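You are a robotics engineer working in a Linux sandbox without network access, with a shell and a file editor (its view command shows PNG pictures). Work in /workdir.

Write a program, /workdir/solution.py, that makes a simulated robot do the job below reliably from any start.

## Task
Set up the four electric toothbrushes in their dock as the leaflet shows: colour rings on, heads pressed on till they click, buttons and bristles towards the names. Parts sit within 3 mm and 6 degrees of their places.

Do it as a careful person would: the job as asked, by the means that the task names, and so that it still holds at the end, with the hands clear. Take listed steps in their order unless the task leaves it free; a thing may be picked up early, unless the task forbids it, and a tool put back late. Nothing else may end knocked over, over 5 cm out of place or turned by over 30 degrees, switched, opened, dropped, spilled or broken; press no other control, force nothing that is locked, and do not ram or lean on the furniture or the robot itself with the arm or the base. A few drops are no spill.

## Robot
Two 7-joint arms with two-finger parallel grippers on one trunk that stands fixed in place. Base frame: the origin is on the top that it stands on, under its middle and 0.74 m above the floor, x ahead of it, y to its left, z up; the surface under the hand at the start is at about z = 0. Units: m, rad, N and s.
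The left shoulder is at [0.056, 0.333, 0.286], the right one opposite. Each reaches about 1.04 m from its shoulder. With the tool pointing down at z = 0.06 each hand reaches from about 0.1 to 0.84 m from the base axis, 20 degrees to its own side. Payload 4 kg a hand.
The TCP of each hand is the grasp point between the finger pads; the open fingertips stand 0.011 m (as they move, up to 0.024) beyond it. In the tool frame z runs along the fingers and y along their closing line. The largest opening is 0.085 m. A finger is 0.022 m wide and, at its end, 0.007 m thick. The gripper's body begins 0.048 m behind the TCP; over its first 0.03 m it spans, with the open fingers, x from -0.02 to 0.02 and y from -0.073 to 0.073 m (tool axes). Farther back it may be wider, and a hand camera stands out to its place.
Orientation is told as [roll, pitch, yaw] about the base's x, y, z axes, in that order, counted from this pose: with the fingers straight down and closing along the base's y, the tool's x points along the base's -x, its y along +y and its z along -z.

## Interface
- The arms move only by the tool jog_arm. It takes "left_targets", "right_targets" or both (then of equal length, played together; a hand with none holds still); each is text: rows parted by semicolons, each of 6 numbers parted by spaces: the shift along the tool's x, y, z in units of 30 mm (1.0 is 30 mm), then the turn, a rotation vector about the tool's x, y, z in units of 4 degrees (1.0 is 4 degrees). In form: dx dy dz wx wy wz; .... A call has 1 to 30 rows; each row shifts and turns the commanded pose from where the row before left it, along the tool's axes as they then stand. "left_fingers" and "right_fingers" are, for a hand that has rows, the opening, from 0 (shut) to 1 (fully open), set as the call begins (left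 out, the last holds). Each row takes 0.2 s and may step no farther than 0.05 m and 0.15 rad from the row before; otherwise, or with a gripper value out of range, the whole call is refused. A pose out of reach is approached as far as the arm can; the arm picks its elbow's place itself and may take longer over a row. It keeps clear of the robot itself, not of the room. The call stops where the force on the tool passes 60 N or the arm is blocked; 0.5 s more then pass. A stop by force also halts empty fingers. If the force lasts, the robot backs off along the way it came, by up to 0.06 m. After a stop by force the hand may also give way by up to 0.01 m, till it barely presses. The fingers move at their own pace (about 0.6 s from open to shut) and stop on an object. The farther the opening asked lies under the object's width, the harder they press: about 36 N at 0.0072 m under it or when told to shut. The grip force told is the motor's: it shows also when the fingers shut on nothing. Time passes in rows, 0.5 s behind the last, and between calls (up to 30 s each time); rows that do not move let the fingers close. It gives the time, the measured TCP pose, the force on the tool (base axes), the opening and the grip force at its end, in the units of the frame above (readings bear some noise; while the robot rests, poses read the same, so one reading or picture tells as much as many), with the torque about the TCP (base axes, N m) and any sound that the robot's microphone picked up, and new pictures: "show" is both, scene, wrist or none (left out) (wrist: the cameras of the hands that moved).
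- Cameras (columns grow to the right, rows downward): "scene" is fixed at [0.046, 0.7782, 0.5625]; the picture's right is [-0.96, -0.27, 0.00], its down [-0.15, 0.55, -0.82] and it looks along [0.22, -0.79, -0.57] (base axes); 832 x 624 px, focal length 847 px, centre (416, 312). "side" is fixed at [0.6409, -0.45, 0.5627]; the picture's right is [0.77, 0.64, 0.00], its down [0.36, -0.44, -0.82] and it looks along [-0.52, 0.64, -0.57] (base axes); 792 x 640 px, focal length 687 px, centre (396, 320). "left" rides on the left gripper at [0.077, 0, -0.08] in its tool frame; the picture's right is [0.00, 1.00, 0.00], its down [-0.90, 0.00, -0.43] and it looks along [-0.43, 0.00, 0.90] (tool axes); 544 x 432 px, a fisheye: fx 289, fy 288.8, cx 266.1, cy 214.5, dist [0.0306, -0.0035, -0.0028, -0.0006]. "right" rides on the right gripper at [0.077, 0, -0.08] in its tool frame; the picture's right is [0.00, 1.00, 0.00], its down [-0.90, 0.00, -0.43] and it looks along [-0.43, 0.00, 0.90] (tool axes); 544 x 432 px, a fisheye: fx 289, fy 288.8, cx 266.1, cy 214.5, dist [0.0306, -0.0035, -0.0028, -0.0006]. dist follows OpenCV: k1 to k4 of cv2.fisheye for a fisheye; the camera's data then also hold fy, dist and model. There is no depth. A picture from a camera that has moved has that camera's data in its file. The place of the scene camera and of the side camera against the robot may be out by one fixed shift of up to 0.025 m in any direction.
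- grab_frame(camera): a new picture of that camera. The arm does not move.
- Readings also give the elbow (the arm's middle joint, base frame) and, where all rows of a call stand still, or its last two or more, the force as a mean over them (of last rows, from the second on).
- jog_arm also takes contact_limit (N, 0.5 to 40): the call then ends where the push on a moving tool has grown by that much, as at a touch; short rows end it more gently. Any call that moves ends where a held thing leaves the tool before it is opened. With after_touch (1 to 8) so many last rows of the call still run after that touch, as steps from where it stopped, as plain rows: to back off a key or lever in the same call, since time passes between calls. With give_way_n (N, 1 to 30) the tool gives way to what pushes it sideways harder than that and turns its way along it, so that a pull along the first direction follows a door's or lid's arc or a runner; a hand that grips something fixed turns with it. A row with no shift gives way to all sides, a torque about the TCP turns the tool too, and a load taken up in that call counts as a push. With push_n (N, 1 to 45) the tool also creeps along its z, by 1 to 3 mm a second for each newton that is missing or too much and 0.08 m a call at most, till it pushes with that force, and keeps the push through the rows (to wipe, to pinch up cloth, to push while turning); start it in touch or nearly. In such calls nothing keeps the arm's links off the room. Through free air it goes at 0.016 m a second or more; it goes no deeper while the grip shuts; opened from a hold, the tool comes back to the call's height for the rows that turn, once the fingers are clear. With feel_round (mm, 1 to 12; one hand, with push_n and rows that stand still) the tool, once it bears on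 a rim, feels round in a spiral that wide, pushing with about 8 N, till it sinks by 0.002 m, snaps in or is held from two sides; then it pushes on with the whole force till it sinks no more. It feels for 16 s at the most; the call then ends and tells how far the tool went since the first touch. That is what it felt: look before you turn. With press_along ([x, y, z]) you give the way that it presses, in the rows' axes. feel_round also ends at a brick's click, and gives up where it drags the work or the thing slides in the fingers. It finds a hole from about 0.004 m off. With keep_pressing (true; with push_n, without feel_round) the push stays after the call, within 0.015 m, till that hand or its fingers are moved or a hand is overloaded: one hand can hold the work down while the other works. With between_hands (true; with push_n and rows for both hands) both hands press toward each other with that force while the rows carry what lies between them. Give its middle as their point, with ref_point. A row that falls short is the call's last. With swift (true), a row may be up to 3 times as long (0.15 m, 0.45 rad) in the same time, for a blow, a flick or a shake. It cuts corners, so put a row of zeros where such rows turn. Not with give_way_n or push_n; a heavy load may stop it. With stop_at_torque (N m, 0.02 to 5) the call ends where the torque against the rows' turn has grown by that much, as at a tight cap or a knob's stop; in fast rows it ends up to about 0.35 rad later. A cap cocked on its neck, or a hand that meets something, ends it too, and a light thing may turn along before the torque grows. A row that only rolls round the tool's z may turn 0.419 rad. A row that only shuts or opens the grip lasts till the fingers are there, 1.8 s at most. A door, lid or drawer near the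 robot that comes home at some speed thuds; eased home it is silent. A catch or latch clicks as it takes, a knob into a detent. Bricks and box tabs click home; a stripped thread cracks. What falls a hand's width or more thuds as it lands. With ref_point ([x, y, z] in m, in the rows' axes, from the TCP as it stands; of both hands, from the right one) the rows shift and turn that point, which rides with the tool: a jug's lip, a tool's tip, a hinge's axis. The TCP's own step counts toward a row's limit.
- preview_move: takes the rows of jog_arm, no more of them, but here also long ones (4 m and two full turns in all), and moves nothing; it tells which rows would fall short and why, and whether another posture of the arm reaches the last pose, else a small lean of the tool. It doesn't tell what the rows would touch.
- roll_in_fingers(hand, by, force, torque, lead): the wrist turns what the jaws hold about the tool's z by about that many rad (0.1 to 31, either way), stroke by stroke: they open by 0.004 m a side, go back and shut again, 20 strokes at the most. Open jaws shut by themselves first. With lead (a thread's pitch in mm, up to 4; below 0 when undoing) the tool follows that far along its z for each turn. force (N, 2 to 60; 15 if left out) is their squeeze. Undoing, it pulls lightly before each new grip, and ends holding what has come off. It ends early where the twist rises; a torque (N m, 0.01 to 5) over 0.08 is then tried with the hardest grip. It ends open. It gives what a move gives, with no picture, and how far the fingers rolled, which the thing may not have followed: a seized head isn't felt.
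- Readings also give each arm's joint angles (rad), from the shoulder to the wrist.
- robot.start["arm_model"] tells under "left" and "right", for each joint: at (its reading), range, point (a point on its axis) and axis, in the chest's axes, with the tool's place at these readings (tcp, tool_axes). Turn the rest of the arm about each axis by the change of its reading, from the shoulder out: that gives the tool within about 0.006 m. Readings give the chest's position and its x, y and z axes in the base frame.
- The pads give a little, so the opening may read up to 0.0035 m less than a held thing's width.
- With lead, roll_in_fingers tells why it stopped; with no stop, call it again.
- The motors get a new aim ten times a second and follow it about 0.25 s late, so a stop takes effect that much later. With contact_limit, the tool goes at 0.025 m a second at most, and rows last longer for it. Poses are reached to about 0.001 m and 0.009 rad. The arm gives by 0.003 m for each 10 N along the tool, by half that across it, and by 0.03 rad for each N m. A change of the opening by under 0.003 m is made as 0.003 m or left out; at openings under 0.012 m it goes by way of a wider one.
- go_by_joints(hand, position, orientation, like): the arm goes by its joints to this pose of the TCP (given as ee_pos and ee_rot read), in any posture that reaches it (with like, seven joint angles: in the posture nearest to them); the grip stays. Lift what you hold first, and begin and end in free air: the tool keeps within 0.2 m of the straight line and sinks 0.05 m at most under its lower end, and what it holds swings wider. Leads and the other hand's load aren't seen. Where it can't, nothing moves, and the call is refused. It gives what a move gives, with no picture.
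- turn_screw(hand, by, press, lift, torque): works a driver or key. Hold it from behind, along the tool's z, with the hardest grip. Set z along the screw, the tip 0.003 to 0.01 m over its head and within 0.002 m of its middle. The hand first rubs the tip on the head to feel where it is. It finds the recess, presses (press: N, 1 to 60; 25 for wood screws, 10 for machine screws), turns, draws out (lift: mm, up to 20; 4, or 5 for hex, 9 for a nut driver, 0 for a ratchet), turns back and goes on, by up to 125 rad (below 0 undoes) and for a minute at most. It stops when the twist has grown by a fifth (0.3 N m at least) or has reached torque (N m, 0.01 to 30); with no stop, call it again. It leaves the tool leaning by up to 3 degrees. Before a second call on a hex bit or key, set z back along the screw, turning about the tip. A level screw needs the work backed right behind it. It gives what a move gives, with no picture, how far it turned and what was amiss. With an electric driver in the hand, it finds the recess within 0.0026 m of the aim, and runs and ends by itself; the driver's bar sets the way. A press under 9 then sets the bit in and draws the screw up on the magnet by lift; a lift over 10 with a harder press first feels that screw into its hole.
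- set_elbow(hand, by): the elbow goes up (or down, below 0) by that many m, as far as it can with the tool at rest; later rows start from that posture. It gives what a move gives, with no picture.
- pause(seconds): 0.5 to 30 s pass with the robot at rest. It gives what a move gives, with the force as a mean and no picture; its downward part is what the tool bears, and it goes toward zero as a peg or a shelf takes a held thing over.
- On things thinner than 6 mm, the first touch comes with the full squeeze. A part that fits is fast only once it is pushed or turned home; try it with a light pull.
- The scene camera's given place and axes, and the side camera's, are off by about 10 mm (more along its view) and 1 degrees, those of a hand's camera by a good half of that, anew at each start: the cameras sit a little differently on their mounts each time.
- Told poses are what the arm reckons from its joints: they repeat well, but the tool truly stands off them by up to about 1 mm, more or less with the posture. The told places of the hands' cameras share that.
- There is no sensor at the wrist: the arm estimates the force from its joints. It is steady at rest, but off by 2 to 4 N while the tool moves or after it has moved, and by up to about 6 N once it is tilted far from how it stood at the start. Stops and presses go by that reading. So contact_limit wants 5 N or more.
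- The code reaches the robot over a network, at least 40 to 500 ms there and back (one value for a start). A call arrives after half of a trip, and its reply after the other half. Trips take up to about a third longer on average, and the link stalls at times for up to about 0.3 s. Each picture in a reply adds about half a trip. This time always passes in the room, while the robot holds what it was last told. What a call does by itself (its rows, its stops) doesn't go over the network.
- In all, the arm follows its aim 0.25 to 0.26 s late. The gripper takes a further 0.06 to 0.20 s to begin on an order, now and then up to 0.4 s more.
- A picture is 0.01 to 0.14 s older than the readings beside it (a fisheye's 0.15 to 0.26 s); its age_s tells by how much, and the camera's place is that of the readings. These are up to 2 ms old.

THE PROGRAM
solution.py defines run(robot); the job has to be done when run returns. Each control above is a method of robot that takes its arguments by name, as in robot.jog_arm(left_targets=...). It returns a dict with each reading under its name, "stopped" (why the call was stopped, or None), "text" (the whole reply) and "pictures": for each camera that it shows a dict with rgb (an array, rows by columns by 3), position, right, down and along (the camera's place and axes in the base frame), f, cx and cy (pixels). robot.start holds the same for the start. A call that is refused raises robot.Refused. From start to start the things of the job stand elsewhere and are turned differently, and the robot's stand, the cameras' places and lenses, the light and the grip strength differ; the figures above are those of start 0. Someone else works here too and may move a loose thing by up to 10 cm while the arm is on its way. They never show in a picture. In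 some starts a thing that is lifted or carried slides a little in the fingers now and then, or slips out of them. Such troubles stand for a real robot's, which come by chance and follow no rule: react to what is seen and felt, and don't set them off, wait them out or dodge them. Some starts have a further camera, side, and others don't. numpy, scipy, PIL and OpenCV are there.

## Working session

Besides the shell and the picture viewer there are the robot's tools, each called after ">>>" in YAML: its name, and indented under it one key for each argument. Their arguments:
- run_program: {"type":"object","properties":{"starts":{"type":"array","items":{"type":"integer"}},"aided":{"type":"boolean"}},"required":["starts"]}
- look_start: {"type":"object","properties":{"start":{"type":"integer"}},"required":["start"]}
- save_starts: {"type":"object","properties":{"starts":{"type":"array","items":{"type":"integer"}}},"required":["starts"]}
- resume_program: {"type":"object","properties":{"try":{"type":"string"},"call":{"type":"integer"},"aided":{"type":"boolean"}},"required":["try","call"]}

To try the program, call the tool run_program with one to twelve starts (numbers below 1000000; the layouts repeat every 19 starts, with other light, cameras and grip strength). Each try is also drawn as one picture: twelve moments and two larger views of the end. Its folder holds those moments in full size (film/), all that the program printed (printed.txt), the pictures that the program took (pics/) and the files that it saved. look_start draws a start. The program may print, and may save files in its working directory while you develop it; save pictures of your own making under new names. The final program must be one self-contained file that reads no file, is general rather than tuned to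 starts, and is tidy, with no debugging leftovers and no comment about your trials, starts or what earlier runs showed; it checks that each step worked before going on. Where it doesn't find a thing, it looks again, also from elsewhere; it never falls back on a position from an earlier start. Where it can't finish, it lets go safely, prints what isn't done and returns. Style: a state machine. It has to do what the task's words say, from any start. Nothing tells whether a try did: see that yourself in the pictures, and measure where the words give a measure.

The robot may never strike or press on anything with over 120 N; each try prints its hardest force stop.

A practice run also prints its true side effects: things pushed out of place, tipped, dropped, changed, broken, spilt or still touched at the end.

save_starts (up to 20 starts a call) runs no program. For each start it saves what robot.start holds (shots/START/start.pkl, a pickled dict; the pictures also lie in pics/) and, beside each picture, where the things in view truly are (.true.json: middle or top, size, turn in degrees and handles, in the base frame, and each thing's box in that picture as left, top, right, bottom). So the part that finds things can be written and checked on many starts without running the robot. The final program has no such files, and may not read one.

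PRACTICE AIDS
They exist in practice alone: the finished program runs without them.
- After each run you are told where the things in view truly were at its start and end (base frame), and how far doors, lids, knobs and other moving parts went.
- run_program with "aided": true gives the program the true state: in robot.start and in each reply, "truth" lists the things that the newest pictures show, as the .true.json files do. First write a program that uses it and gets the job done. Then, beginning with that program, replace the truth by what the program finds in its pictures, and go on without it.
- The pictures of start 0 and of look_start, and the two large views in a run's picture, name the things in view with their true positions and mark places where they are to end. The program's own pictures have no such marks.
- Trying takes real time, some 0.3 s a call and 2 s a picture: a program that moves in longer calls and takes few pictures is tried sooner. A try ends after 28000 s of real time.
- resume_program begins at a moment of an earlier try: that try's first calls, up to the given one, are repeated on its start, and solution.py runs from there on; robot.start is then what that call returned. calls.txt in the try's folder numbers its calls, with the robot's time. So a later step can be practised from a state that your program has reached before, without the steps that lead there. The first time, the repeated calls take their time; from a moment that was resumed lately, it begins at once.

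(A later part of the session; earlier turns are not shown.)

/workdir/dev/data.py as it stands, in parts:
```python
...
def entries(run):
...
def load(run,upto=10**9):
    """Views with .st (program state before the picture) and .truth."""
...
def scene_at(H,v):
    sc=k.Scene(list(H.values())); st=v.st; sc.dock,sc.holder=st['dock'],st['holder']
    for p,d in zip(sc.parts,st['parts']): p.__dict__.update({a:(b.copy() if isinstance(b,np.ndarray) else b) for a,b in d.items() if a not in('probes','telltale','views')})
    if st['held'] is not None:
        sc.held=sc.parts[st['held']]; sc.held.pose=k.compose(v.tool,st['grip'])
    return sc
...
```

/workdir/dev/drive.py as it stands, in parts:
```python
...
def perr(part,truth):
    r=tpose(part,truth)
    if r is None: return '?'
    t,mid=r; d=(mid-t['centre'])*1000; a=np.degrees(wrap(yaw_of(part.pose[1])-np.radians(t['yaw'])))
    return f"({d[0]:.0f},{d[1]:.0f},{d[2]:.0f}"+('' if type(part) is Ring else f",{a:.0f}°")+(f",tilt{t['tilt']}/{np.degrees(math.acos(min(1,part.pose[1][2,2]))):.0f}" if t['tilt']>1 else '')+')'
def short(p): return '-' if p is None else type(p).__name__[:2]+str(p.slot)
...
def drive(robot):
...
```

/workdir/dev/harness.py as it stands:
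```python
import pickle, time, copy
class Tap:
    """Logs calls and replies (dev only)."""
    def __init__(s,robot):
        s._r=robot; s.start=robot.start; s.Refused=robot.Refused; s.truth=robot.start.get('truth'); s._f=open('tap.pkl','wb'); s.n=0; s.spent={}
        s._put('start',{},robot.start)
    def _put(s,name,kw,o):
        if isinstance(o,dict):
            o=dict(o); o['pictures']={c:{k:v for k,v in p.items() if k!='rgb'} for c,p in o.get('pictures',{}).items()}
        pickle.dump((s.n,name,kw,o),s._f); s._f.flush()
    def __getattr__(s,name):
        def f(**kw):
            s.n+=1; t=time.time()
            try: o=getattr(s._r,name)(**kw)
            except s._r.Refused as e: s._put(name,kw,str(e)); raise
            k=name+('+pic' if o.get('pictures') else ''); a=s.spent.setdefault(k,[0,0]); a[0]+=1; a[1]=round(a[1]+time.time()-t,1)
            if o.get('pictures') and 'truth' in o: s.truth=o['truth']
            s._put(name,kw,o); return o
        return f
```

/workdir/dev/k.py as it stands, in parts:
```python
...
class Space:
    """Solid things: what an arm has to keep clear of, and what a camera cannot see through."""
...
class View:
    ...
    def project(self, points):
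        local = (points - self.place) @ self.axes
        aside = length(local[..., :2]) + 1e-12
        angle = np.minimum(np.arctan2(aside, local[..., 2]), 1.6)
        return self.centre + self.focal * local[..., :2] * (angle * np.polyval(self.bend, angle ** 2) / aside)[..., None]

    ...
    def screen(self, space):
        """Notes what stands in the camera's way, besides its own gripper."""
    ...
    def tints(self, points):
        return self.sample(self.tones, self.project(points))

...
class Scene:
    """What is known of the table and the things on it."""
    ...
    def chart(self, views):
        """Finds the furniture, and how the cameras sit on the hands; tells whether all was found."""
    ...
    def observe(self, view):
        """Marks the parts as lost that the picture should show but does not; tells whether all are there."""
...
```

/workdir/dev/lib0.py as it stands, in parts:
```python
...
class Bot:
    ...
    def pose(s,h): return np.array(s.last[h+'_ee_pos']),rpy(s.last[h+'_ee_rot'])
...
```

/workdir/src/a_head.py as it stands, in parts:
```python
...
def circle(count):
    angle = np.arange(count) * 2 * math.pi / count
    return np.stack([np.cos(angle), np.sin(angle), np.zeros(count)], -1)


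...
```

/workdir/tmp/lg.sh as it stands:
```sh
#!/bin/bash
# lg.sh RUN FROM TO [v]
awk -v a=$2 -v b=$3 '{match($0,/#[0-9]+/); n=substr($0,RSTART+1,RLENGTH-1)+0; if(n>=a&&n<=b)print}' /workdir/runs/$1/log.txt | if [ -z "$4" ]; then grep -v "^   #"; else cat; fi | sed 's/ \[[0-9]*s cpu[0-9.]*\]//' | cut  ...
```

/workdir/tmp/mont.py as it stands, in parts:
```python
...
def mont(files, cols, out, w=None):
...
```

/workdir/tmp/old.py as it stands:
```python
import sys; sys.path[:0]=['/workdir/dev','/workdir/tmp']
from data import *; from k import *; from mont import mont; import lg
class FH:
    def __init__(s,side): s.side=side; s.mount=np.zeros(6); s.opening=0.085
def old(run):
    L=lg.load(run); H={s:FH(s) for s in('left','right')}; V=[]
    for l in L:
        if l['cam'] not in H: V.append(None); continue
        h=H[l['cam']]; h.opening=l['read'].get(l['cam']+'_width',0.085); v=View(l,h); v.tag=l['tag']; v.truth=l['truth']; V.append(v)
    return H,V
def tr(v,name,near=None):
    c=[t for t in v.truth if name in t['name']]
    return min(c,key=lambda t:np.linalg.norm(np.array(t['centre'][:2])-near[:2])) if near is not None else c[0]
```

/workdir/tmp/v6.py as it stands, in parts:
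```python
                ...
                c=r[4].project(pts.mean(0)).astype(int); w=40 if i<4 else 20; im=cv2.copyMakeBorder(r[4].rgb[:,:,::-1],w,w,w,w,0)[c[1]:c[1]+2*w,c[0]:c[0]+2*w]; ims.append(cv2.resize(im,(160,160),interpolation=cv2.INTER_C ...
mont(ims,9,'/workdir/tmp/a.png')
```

```bash
cd /workdir/tmp; export OPENBLAS_NUM_THREADS=1; sed -i 's/math.acos(part.pose\[1\]\[2,2\])/math.acos(min(1,part.pose[1][2,2]))/' ../dev/drive.py; cat > v9.py <<'E'
"""all refused go_by_joints"""
from old import *
np.set_printoptions(precision=2,suppress=True,linewidth=200)
for run in sys.argv[1:]:
    E=entries(run); prev=None; seen=set()
    for n,name,kw,o in E:
        if isinstance(o,str):
            s=kw['hand']; key=tuple(np.round(kw['like'],1))
            if key in seen or len(seen)>3: continue
            seen.add(key); t='left' if s=='right' else 'right'
            print(run[-2:],n,s,'from',np.array(prev[s+'_joint angles']),np.array(prev[s+'_ee_pos']),'\n      to',np.array(kw['like']),np.array(kw['position']),'other',np.array(prev[t+'_ee_pos']))
        elif 'left_ee_pos' in o: prev=o
E
python v9.py 015_start44 015_start45 015_start51 015_start52; cat > sum.sh <<'E'
#!/bin/bash
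# sum.sh RUN FROM TO : compact log
/workdir/tmp/lg.sh $1 ${2:-0} ${3:-9999} | W=400 awk '{ if ($2=="SEARCH" && $4!="TROUBLE") {o=$1" "$2" "$3; for(i=4;i<=NF;i++) if (index($i,$3)==1 || index($i,"LOST")) o=o" "$i; print o} else if ($2=="SURVEY"||$2=="INSPECT"||$2=="VERIFY") printf "%s %s %s; ",$1,$2,$3; else if ($2=="CHOOSE") {if (NF>3) printf "%s %s %s c%s p%s %s; ",$1,$3,$4,$6,$8,($12=="True"?"ASIDE":"")} else if ($4=="TROUBLE") print substr($0,1,90); else if ($2=="RELEASE") print "REL",$4; else if ($2=="INSERT") printf "gap %s; ",$5; else if ($2=="PRESS"||$2=="TAMP") printf "%s %s; ",$2,$5}'
E
chmod +x sum.sh; W=400 ./sum.sh 015_start45 0 200
```

```text
44 119 left from [ 1.5   0.36 -0.07  1.34  0.2   1.24  2.38] [ 0.12 -0.19  0.34] 
      to [ 0.94  0.84  0.02  0.5  -0.26  1.72 -1.94] [ 0.38 -0.24  0.34] other [ 0.2  -0.29  0.98]
45 56 left from [ 1.34  0.36  0.73  1.98  0.55  1.61 -2.4 ] [0.3  0.34 0.33] 
      to [-0.12  0.44 -0.22  1.98 -0.07  1.75  0.94] [0.18 0.29 0.28] other [ 0.2  -0.29  0.98]
45 431 left from [-1.85 -0.52 -1.35  1.85 -0.03  1.67  1.13] [0.23 0.37 0.34] 
      to [-0.08  0.04  0.02  1.87 -0.39  1.6  -0.79] [0.28 0.23 0.34] other [ 0.2  -0.29  0.98]
45 482 left from [-1.36 -0.35 -2.19  2.05  0.35  1.73 -2.51] [0.18 0.3  0.33] 
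      to [-0.52  0.8  -0.59  1.6  -0.25  1.66  2.45] [0.35 0.24 0.23] other [ 0.2  -0.29  0.98]
45 485 left from [-1.3  -0.23 -2.17  1.93  0.41  1.94 -2.5 ] [0.18 0.3  0.39] 
      to [-0.54  0.64 -1.17  1.88 -0.61  0.82  1.77] [ 0.37 -0.02  0.33] other [ 0.2  -0.29  0.98]
51 90 right from [ 1.27  0.46  0.05  1.3  -0.56  1.31 -1.64] [0.09 0.22 0.34] 
      to [1.37 0.69 0.   1.22 0.23 1.71 0.46] [0.21 0.07 0.24] other [0.2  0.29 0.98]
52 50 left from [ 1.49  0.38 -0.13  1.32  0.19  1.23  2.56] [ 0.1  -0.2   0.34] 
      to [ 0.96  0.6   0.03  0.97 -0.25  1.46 -2.01] [ 0.35 -0.19  0.34] other [ 0.2  -0.29  0.98]
52 151 right from [-0.41  0.13 -1.07  1.83 -0.15  1.69  2.6 ] [ 0.17 -0.18  0.34] 
      to [ 0.26  0.56  0.45  1.53 -0.02  1.73 -1.83] [ 0.37 -0.37  0.25] other [0.2  0.29 0.98]
#0-24 SURVEY -; #24-29 INSPECT Ha0; #29-31 INSPECT Ha0; #31-33 INSPECT Ha0; #33-35 INSPECT Ha0; #35-37 INSPECT Ha3; #37-39 INSPECT Ha3; #39-41 INSPECT Ha3; #41-43 INSPECT Ha3; #43-43 Ha1 left c4.4 p60 ; #55-56 CARRY Ha1 TROUBLE a move was refused: it found no way there; nothing moved
gap -0.4; REL (2,2,0,-0°)
#69-73 SEARCH Ha1 Ha1(-4,-1,-0,-30°)
#73-75 INSPECT Ha1; #75-77 INSPECT Ha1; #77-77 Ha1 right c1.7 p0 ; #77-85 GRASP Ha1 TROUBLE something is not where it was
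#87-107 SEARCH He1 Ri3LOST He0LOST He1(1,-5,0,0°) He2LOST He3LOST
#107-119 SEARCH Ri3 Ri3(-7,-2,0) He0LOST He1LOST He2LOST He3LOST
#119-123 SEARCH He0 He0(-0,1,0,25°) He1LOST He2LOST He3LOST
#123-131 SEARCH He1 He0LOST He1(-2,2,0,-2°) He2LOST He3LOST
#131-148 SEARCH He0 TROUBLE no clear way for the arm
#150-156 SEARCH He0 He0(1,-0,1,-1°) He2LOST He3LOST
#156-162 SEARCH He2 He1LOST He2(3,-4,0,-15°) He3LOST
#162-166 SEARCH He1 He1(1,2,1,-23°) He3LOST
#166-191 SEARCH He3 He0LOST He1LOST He2LOST He3(2,2,1,7°)
#191-215 SEARCH He0 He0(-1,-0,0,-3°) He1LOST He2LOST He3LOST
```

```bash
cd /workdir/tmp; W=400 ./sum.sh 015_start51 0 300; echo; W=400 ./sum.sh 015_start44 0 400
```

```text
#0-24 SURVEY -; #24-27 INSPECT Ha0; #27-30 INSPECT Ha1; #30-32 INSPECT Ha1; #32-32 Ha0 right c2.2 p0 ; gap 0.7; REL (2,1,0,0°)
#56-56 Ha1 right c0.9 p0 ; gap -0.4; REL (2,-0,0,4°)
#77-77 Ha2 right c6.2 p30 ; #89-90 CARRY Ha2 TROUBLE a move was refused: it found no way there; nothing moved
gap 1.1; REL (0,1,0,-0°)
#101-104 SEARCH Ha2 Ha2(2,-1,-0,-90°)
#104-106 INSPECT Ha2; #106-108 INSPECT Ha2; #108-111 INSPECT Ha2; #111-111 Ha2 right c0.6 p0 ; gap -0.6; REL (2,1,0,-1°)
#132-132 Ha3 right c1.4 p15 ; gap 1.2; REL (1,0,0,0°)
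#153-156 INSPECT Ha0; #156-162 SEARCH He2 TROUBLE no clear way for the arm
#164-166 SEARCH He2 He2(2,-2,1,-3°) He3LOST
#166-170 SEARCH He3 He3(2,0,1,-1°)
#170-172 INSPECT Ha2; #172-174 INSPECT Ha2; #174-176 INSPECT Ha2; #176-188 SEARCH He2 He0LOST He2(2,-0,1,-6°)
#188-196 SEARCH He0 TROUBLE no clear way for the arm
#198-202 SEARCH He0 He0(2,0,1,-3°) He1LOST He2LOST He3LOST
#202-211 SEARCH He1 He1(2,-0,1,-1°) He2LOST He3LOST
#211-215 SEARCH He2 He2(2,-0,1,1°) He3LOST
#215-222 SEARCH He3 TROUBLE no clear way for the arm
#224-226 SEARCH He3 He3(1,-1,1,-1°)
#226-228 INSPECT Ha1; #228-230 INSPECT Ha1; #230-257 SEARCH He0 He0(2,0,1,-0°) He2LOST
#257-283 SEARCH He2 He0LOST He1LOST He2(2,-0,1,-7°) He3LOST
#283-294 SEARCH He0 TROUBLE no clear way for the arm
#296-296 SEARCH He0 TROUBLE no clear way for the arm
#297-297 SEARCH He0 TROUBLE no clear way for the arm
#298-298 SEARCH He0 TROUBLE no clear way for the arm
#299-299 SEARCH He0 TROUBLE no clear way for the arm
#300-300 SEARCH He0 TROUBLE no clear way for the arm

#0-25 SURVEY -; #25-27 INSPECT Ha0; #27-29 INSPECT Ha1; #29-32 INSPECT Ha2; #32-32 Ha0 left c2.2 p15 ; gap -0.6; REL (-5,-1,0,2°)
#54-54 Ha1 left c1.6 p15 ; gap -0.0; REL (6,1,0,-2°)
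#75-80 INSPECT Ha0; #80-82 INSPECT Ha0; #82-82 Ha0 left c2.2 p15 ; gap 0.7; REL (7,-1,1,-1°)
#106-106 Ha2 left c2.2 p15 ; #118-119 CARRY Ha2 TROUBLE a move was refused: it found no way there; nothing moved
gap 0.1; REL (-3,-4,0,54°)
#130-133 SEARCH Ha2 Ha2(-4,-8,-0,-96°)
#133-135 INSPECT Ha2; #135-137 INSPECT Ha2; #137-139 INSPECT Ha2; #139-141 INSPECT Ha2; #141-143 INSPECT Ha2; #143-143 Ha1 left c2.2 p15 ; gap 0.3; REL (6,0,0,0°)
#164-164 Ha2 right c1.7 p0 ; #164-172 GRASP Ha2 TROUBLE the pink handle is not plain to see
#174-198 SEARCH Ha2 Ha2(1,2,0,-96°)
#198-200 INSPECT Ha2; #200-202 INSPECT Ha2; #202-202 Ha2 right c0.8 p0 ; gap 0.3; REL (2,2,0,9°)
#223-223 Ha3 right c3.0 p15 ; #236-270 INSERT Ha3 TROUBLE the green handle does not go in
gap 8.6; REL (-1,1,0,-5°)
#281-284 SEARCH Ha3 Ha3(0,2,-0,-20°)
#284-286 INSPECT Ha3; #286-286 Ha3 right c0.4 p0 ; gap 1.1; REL (2,2,0,0°)
#307-310 INSPECT Ha0; #310-310 Ha2 right c1.2 p0 ; gap 0.4; REL (2,1,0,1°)
#331-334 INSPECT Ha2; #334-334 Ri0 right c1.2 p15 ; gap 1.0; REL (3,3,0)
#355-355 Ri1 right c1.3 p15 ; gap -0.4; REL (3,3,0)
#376-400 SEARCH Ha2 Ha2(2,1,1,1°)
#400-402 INSPECT Ha2; 
```

```bash
cd /workdir/tmp; export OPENBLAS_NUM_THREADS=1; cat > w1.py <<'E'
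"""false 'missing' calls of observe: w1.py RUN..."""
from old import *
import drive
ims=[]; N=0; tot=0
for run in sys.argv[2:]:
    H,V=load(run); base=Scene(list(H.values())); m={s:h.mount for s,h in H.items()}
    for h in H.values(): h.mount=np.zeros(3),np.eye(3)
    base.chart(V[:12]); cnt=0
    for v in V[12:]:
        if v.st['state']=='SURVEY': continue
        v.screen(Space(v.arms,base.screens)); sc=scene_at(H,v); sc.screens=base.screens
        if v.st['state']=='SEARCH': sc.parts[v.st['part']].lost=True
        before=[p.lost for p in sc.parts]; sc.observe(v); tot+=1
        got=[p for p,b in zip(sc.parts,before) if p.lost and not b]
        if got:
            N+=1; cnt+=1; p=got[0]
            if cnt<=int(sys.argv[1]):
                pts=p.pose[0]+p.probes[1][:,:3]@p.pose[1].T; c=v.project(pts.mean(0)).astype(int); w=60
                im=v.rgb[:,:,::-1].copy(); im=cv2.resize(cv2.copyMakeBorder(im,w,w,w,w,0)[c[1]:c[1]+2*w,c[0]:c[0]+2*w],None,fx=2,fy=2,interpolation=cv2.INTER_CUBIC)
                for q in v.project(pts): cv2.circle(im,tuple(((q-c+w+0.25)*2).astype(int).tolist()),1,(0,0,255),-1)
                cv2.putText(im,f'{run[-2:]} {v.n} {drive.short(p)} {len(got)}',(3,14),0,0.5,(0,255,255),1); ims.append(im)
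                print(run[-2:],v.n,drive.short(p),drive.perr(p,v.truth),' '.join(f'({np.degrees(math.atan2(b,r)):.0f},{math.hypot(r,b):.2f},{l:.1f})' for r,b,l in v.tints(pts[[0,2,4]])))
    print(run,cnt)
print(N,tot)
if ims: mont(ims,6,'/workdir/tmp/a.png')
E
python w1.py 6 015_start45 015_start51 015_start44 015_start49 015_start50 015_start52
```

```text
45 85 He1 (1,-0,1,0°) (-84,0.00,0.7) (-55,0.03,0.6) (-89,0.03,0.7)
45 96 Ri3 (0,-0,-0) (87,0.09,0.0) (94,0.16,-0.2) (-28,0.21,0.0)
45 104 He0 (1,-2,0,-1°) (-76,0.01,1.0) (-68,0.03,1.0) (-90,0.01,1.0)
45 119 He1 (1,-5,0,0°) (-89,0.00,0.7) (-71,0.01,0.6) (-77,0.04,0.7)
45 129 He0 (-0,1,0,25°) (-130,0.02,0.4) (-61,0.06,0.4) (-56,0.09,0.4)
45 162 He1 (-2,2,0,-2°) (-28,0.23,-0.2) (-52,0.08,0.3) (-71,0.09,0.3)
015_start45 17
51 156 He2 (2,-1,1,0°) (-175,0.02,0.8) (-98,0.00,0.8) (-90,0.01,0.8)
51 176 He2 (2,-2,1,-3°) (-174,0.04,0.8) (-81,0.02,0.8) (-72,0.03,0.8)
51 185 He0 (2,-2,1,1°) (-170,0.05,0.8) (-36,0.03,0.8) (-56,0.06,0.8)
51 196 He1 (2,-1,1,-2°) (-178,0.01,0.7) (-69,0.01,0.7) (-79,0.01,0.7)
51 230 He0 (2,0,1,-3°) (-173,0.05,0.8) (-97,0.01,0.8) (-78,0.02,0.8)
51 265 He0 (2,0,1,-0°) (180,0.03,0.8) (79,0.00,0.8) (-64,0.02,0.8)
015_start51 6
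44 376 Ha2 (2,1,0,0°) (-147,0.00,0.9) (45,0.01,0.9) (24,0.03,0.9)
015_start44 1
49 199 Ri3 (3,90,-0) (-40,0.37,-0.2) (-39,0.35,0.0) (-36,0.34,-0.0)
015_start49 1
50 227 He1 (2,-0,1,8°) (-172,0.00,0.8) (-96,0.00,0.8) (-82,0.01,0.8)
015_start50 1
015_start52 0
26 732
```

```bash
cd /workdir; wc -l src/*; ls runs | tail -20; cat dev/cfg.py; cat dev/drive.py
```

```text
   123 src/a_head.py
   276 src/b_kin.py
   126 src/c_hand.py
   131 src/d_view.py
   231 src/e_fit.py
   110 src/f_find.py
   263 src/g_parts.py
   384 src/h_scene.py
   446 src/i_job.py
  2090 total
011_start9
012_start2
012_start9
013_start1
013_start2
013_start9
014_start40
014_start41
014_start42
014_start43
014_start44
014_start47
015_start44
015_start45
015_start46
015_start48
015_start49
015_start50
015_start51
015_start52
SEED=0
def drops(rng):
    return []
def sabotage(rng):
    return [(int(4*k+rng.integers(4)),str(rng.choice(['CARRY','CARRY','INSERT']))) for k in range(3)]
"""Dev wrapper: logs each state and compares with the truth when aided."""
import time,pickle,os,traceback
import numpy as np, math
import k
from k import *
from harness import Tap
def tname(part):
    return {Handle:BRUSHES[part.slot][0]+' toothbrush handle',Ring:BRUSHES[part.slot][1]+' brush ring',Head:'fresh brush head'}[type(part)]
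def tpose(part,truth):
    c=[t for t in truth or [] if t['name']==tname(part)]
    if not c or part.pose is None: return None
    mid=part.pose[0]+part.pose[1][:,2]*{Handle:0.085,Ring:0.004,Head:0.0385}[type(part)]+(part.pose[1]@FRONT*0.002 if type(part) is Head else 0)
    t=min(c,key=lambda t:length(np.array(t['centre'])-mid)); return t,mid
def perr(part,truth):
    r=tpose(part,truth)
    if r is None: return '?'
    t,mid=r; d=(mid-t['centre'])*1000; a=np.degrees(wrap(yaw_of(part.pose[1])-np.radians(t['yaw'])))
    return f"({d[0]:.0f},{d[1]:.0f},{d[2]:.0f}"+('' if type(part) is Ring else f",{a:.0f}°")+(f",tilt{t['tilt']}/{np.degrees(math.acos(min(1,part.pose[1][2,2]))):.0f}" if t['tilt']>1 else '')+')'
def short(p): return '-' if p is None else type(p).__name__[:2]+str(p.slot)
class Dev(Job):
    def __init__(s,robot):
        s.tap=robot; super().__init__(robot); s.f=open('log.txt','w'); s.t0=time.time(); s.snap=open('snap.pkl','wb'); s.line=[]
        import cfg; s.drops=cfg.drops(np.random.default_rng(int(abs(robot.start['left_ee_pos'][0]+robot.start['right_ee_pos'][1])*1e4)+cfg.SEED))
    def log(s,*a): print(*a,file=s.f,flush=True)
    def see(s,pose=None):
        st=dict(dock=s.scene.dock,holder=s.scene.holder,parts=[dict(p.__dict__,probes=None,views=None) for p in s.scene.parts],held=s.scene.held and s.scene.parts.index(s.scene.held),grip=s.grip,first_grip=s.first_grip,mount={h.side:h.mount for h in s.hands},state=s.state.name,part=s.part and s.scene.parts.index(s.part))
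        try: v=super().see(pose)
        finally: pickle.dump((s.tap.n,st),s.snap); s.snap.flush()
        if s.scene.held: s.log(f'   #{s.tap.n} held {perr(s.part,s.tap.truth)} grip {(s.grip[0]*1000).round(1)}')
        return v
    def step(s,state):
        s.state=state; t=time.time(); c=time.process_time(); n=s.tap.n
        if s.scene.held and state in (State.CARRY,State.INSERT) and (s.scene.parts.index(s.part),state.name) in s.drops:
            s.drops.remove((s.scene.parts.index(s.part),state.name)); s.hand.fingers(s.part.width+0.008); s.hand.fingers(0); s.log(f'#{s.tap.n} SABOTAGE {short(s.part)} before {state.name}')
        try: nx=super().step(state)
        except Trouble as e:
            s.log(f'#{n}-{s.tap.n} {state.name} {short(s.part)} TROUBLE {e}'); print(f'#{s.tap.n}',end=' '); raise
        x=''; T=s.tap.truth
        if state is State.CHOOSE and nx is State.GRASP: x=f'{s.plan.hand.side} cost {s.plan.cost:.1f} pitch {np.degrees(math.acos(min(1,-s.plan.grip[1][2,2]))):.0f} rise {s.plan.rise:.2f} aside {s.plan.aside}'
        if state in (State.SURVEY,State.SEARCH,State.VERIFY): x=' '.join(short(p)+('LOST' if p.lost else perr(p,T)) for p in s.scene.parts)
        if state is State.INSPECT: x=' '.join(f'{short(p)}{perr(p,T)}d{np.degrees(p.yaw_doubt):.1f}' for p in s.scene.parts[:4] if not p.lost)
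        if state is State.INSERT: x=f'gap {(compose(s.hand.pose,s.grip)[0][2]-s.plan.end(0)[0][2])*1000:.1f} F {s.hand.force}'
        if state in (State.PRESS,State.TAMP): x=f'home {s.part.home}'
        if state is State.RELEASE: x=perr(s.part,T)
        s.log(f'#{n}-{s.tap.n} {state.name} {short(s.part)} {x} [{time.time()-t:.0f}s cpu{time.process_time()-c:.1f}]')
        return nx
def drive(robot):
    np.set_printoptions(precision=1,suppress=True,linewidth=200)
    robot=Tap(robot); j=Dev(robot)
    om=j.scene.measure
    def m(part,view,doubt=0.006,stays=False):
        r=om(part,view,doubt,stays)
        if not stays: j.log(f'   #{robot.n} measure {short(part)} {r} {perr(part,robot.truth)} d{np.degrees(part.yaw_doubt):.1f}')
        return r
    j.scene.measure=m
    try: j.run()
    except Exception: j.log(traceback.format_exc()); print(traceback.format_exc()[-600:])
    print(f'{time.time()-j.t0:.0f}s cpu {time.process_time():.0f} calls {robot.n}')
```

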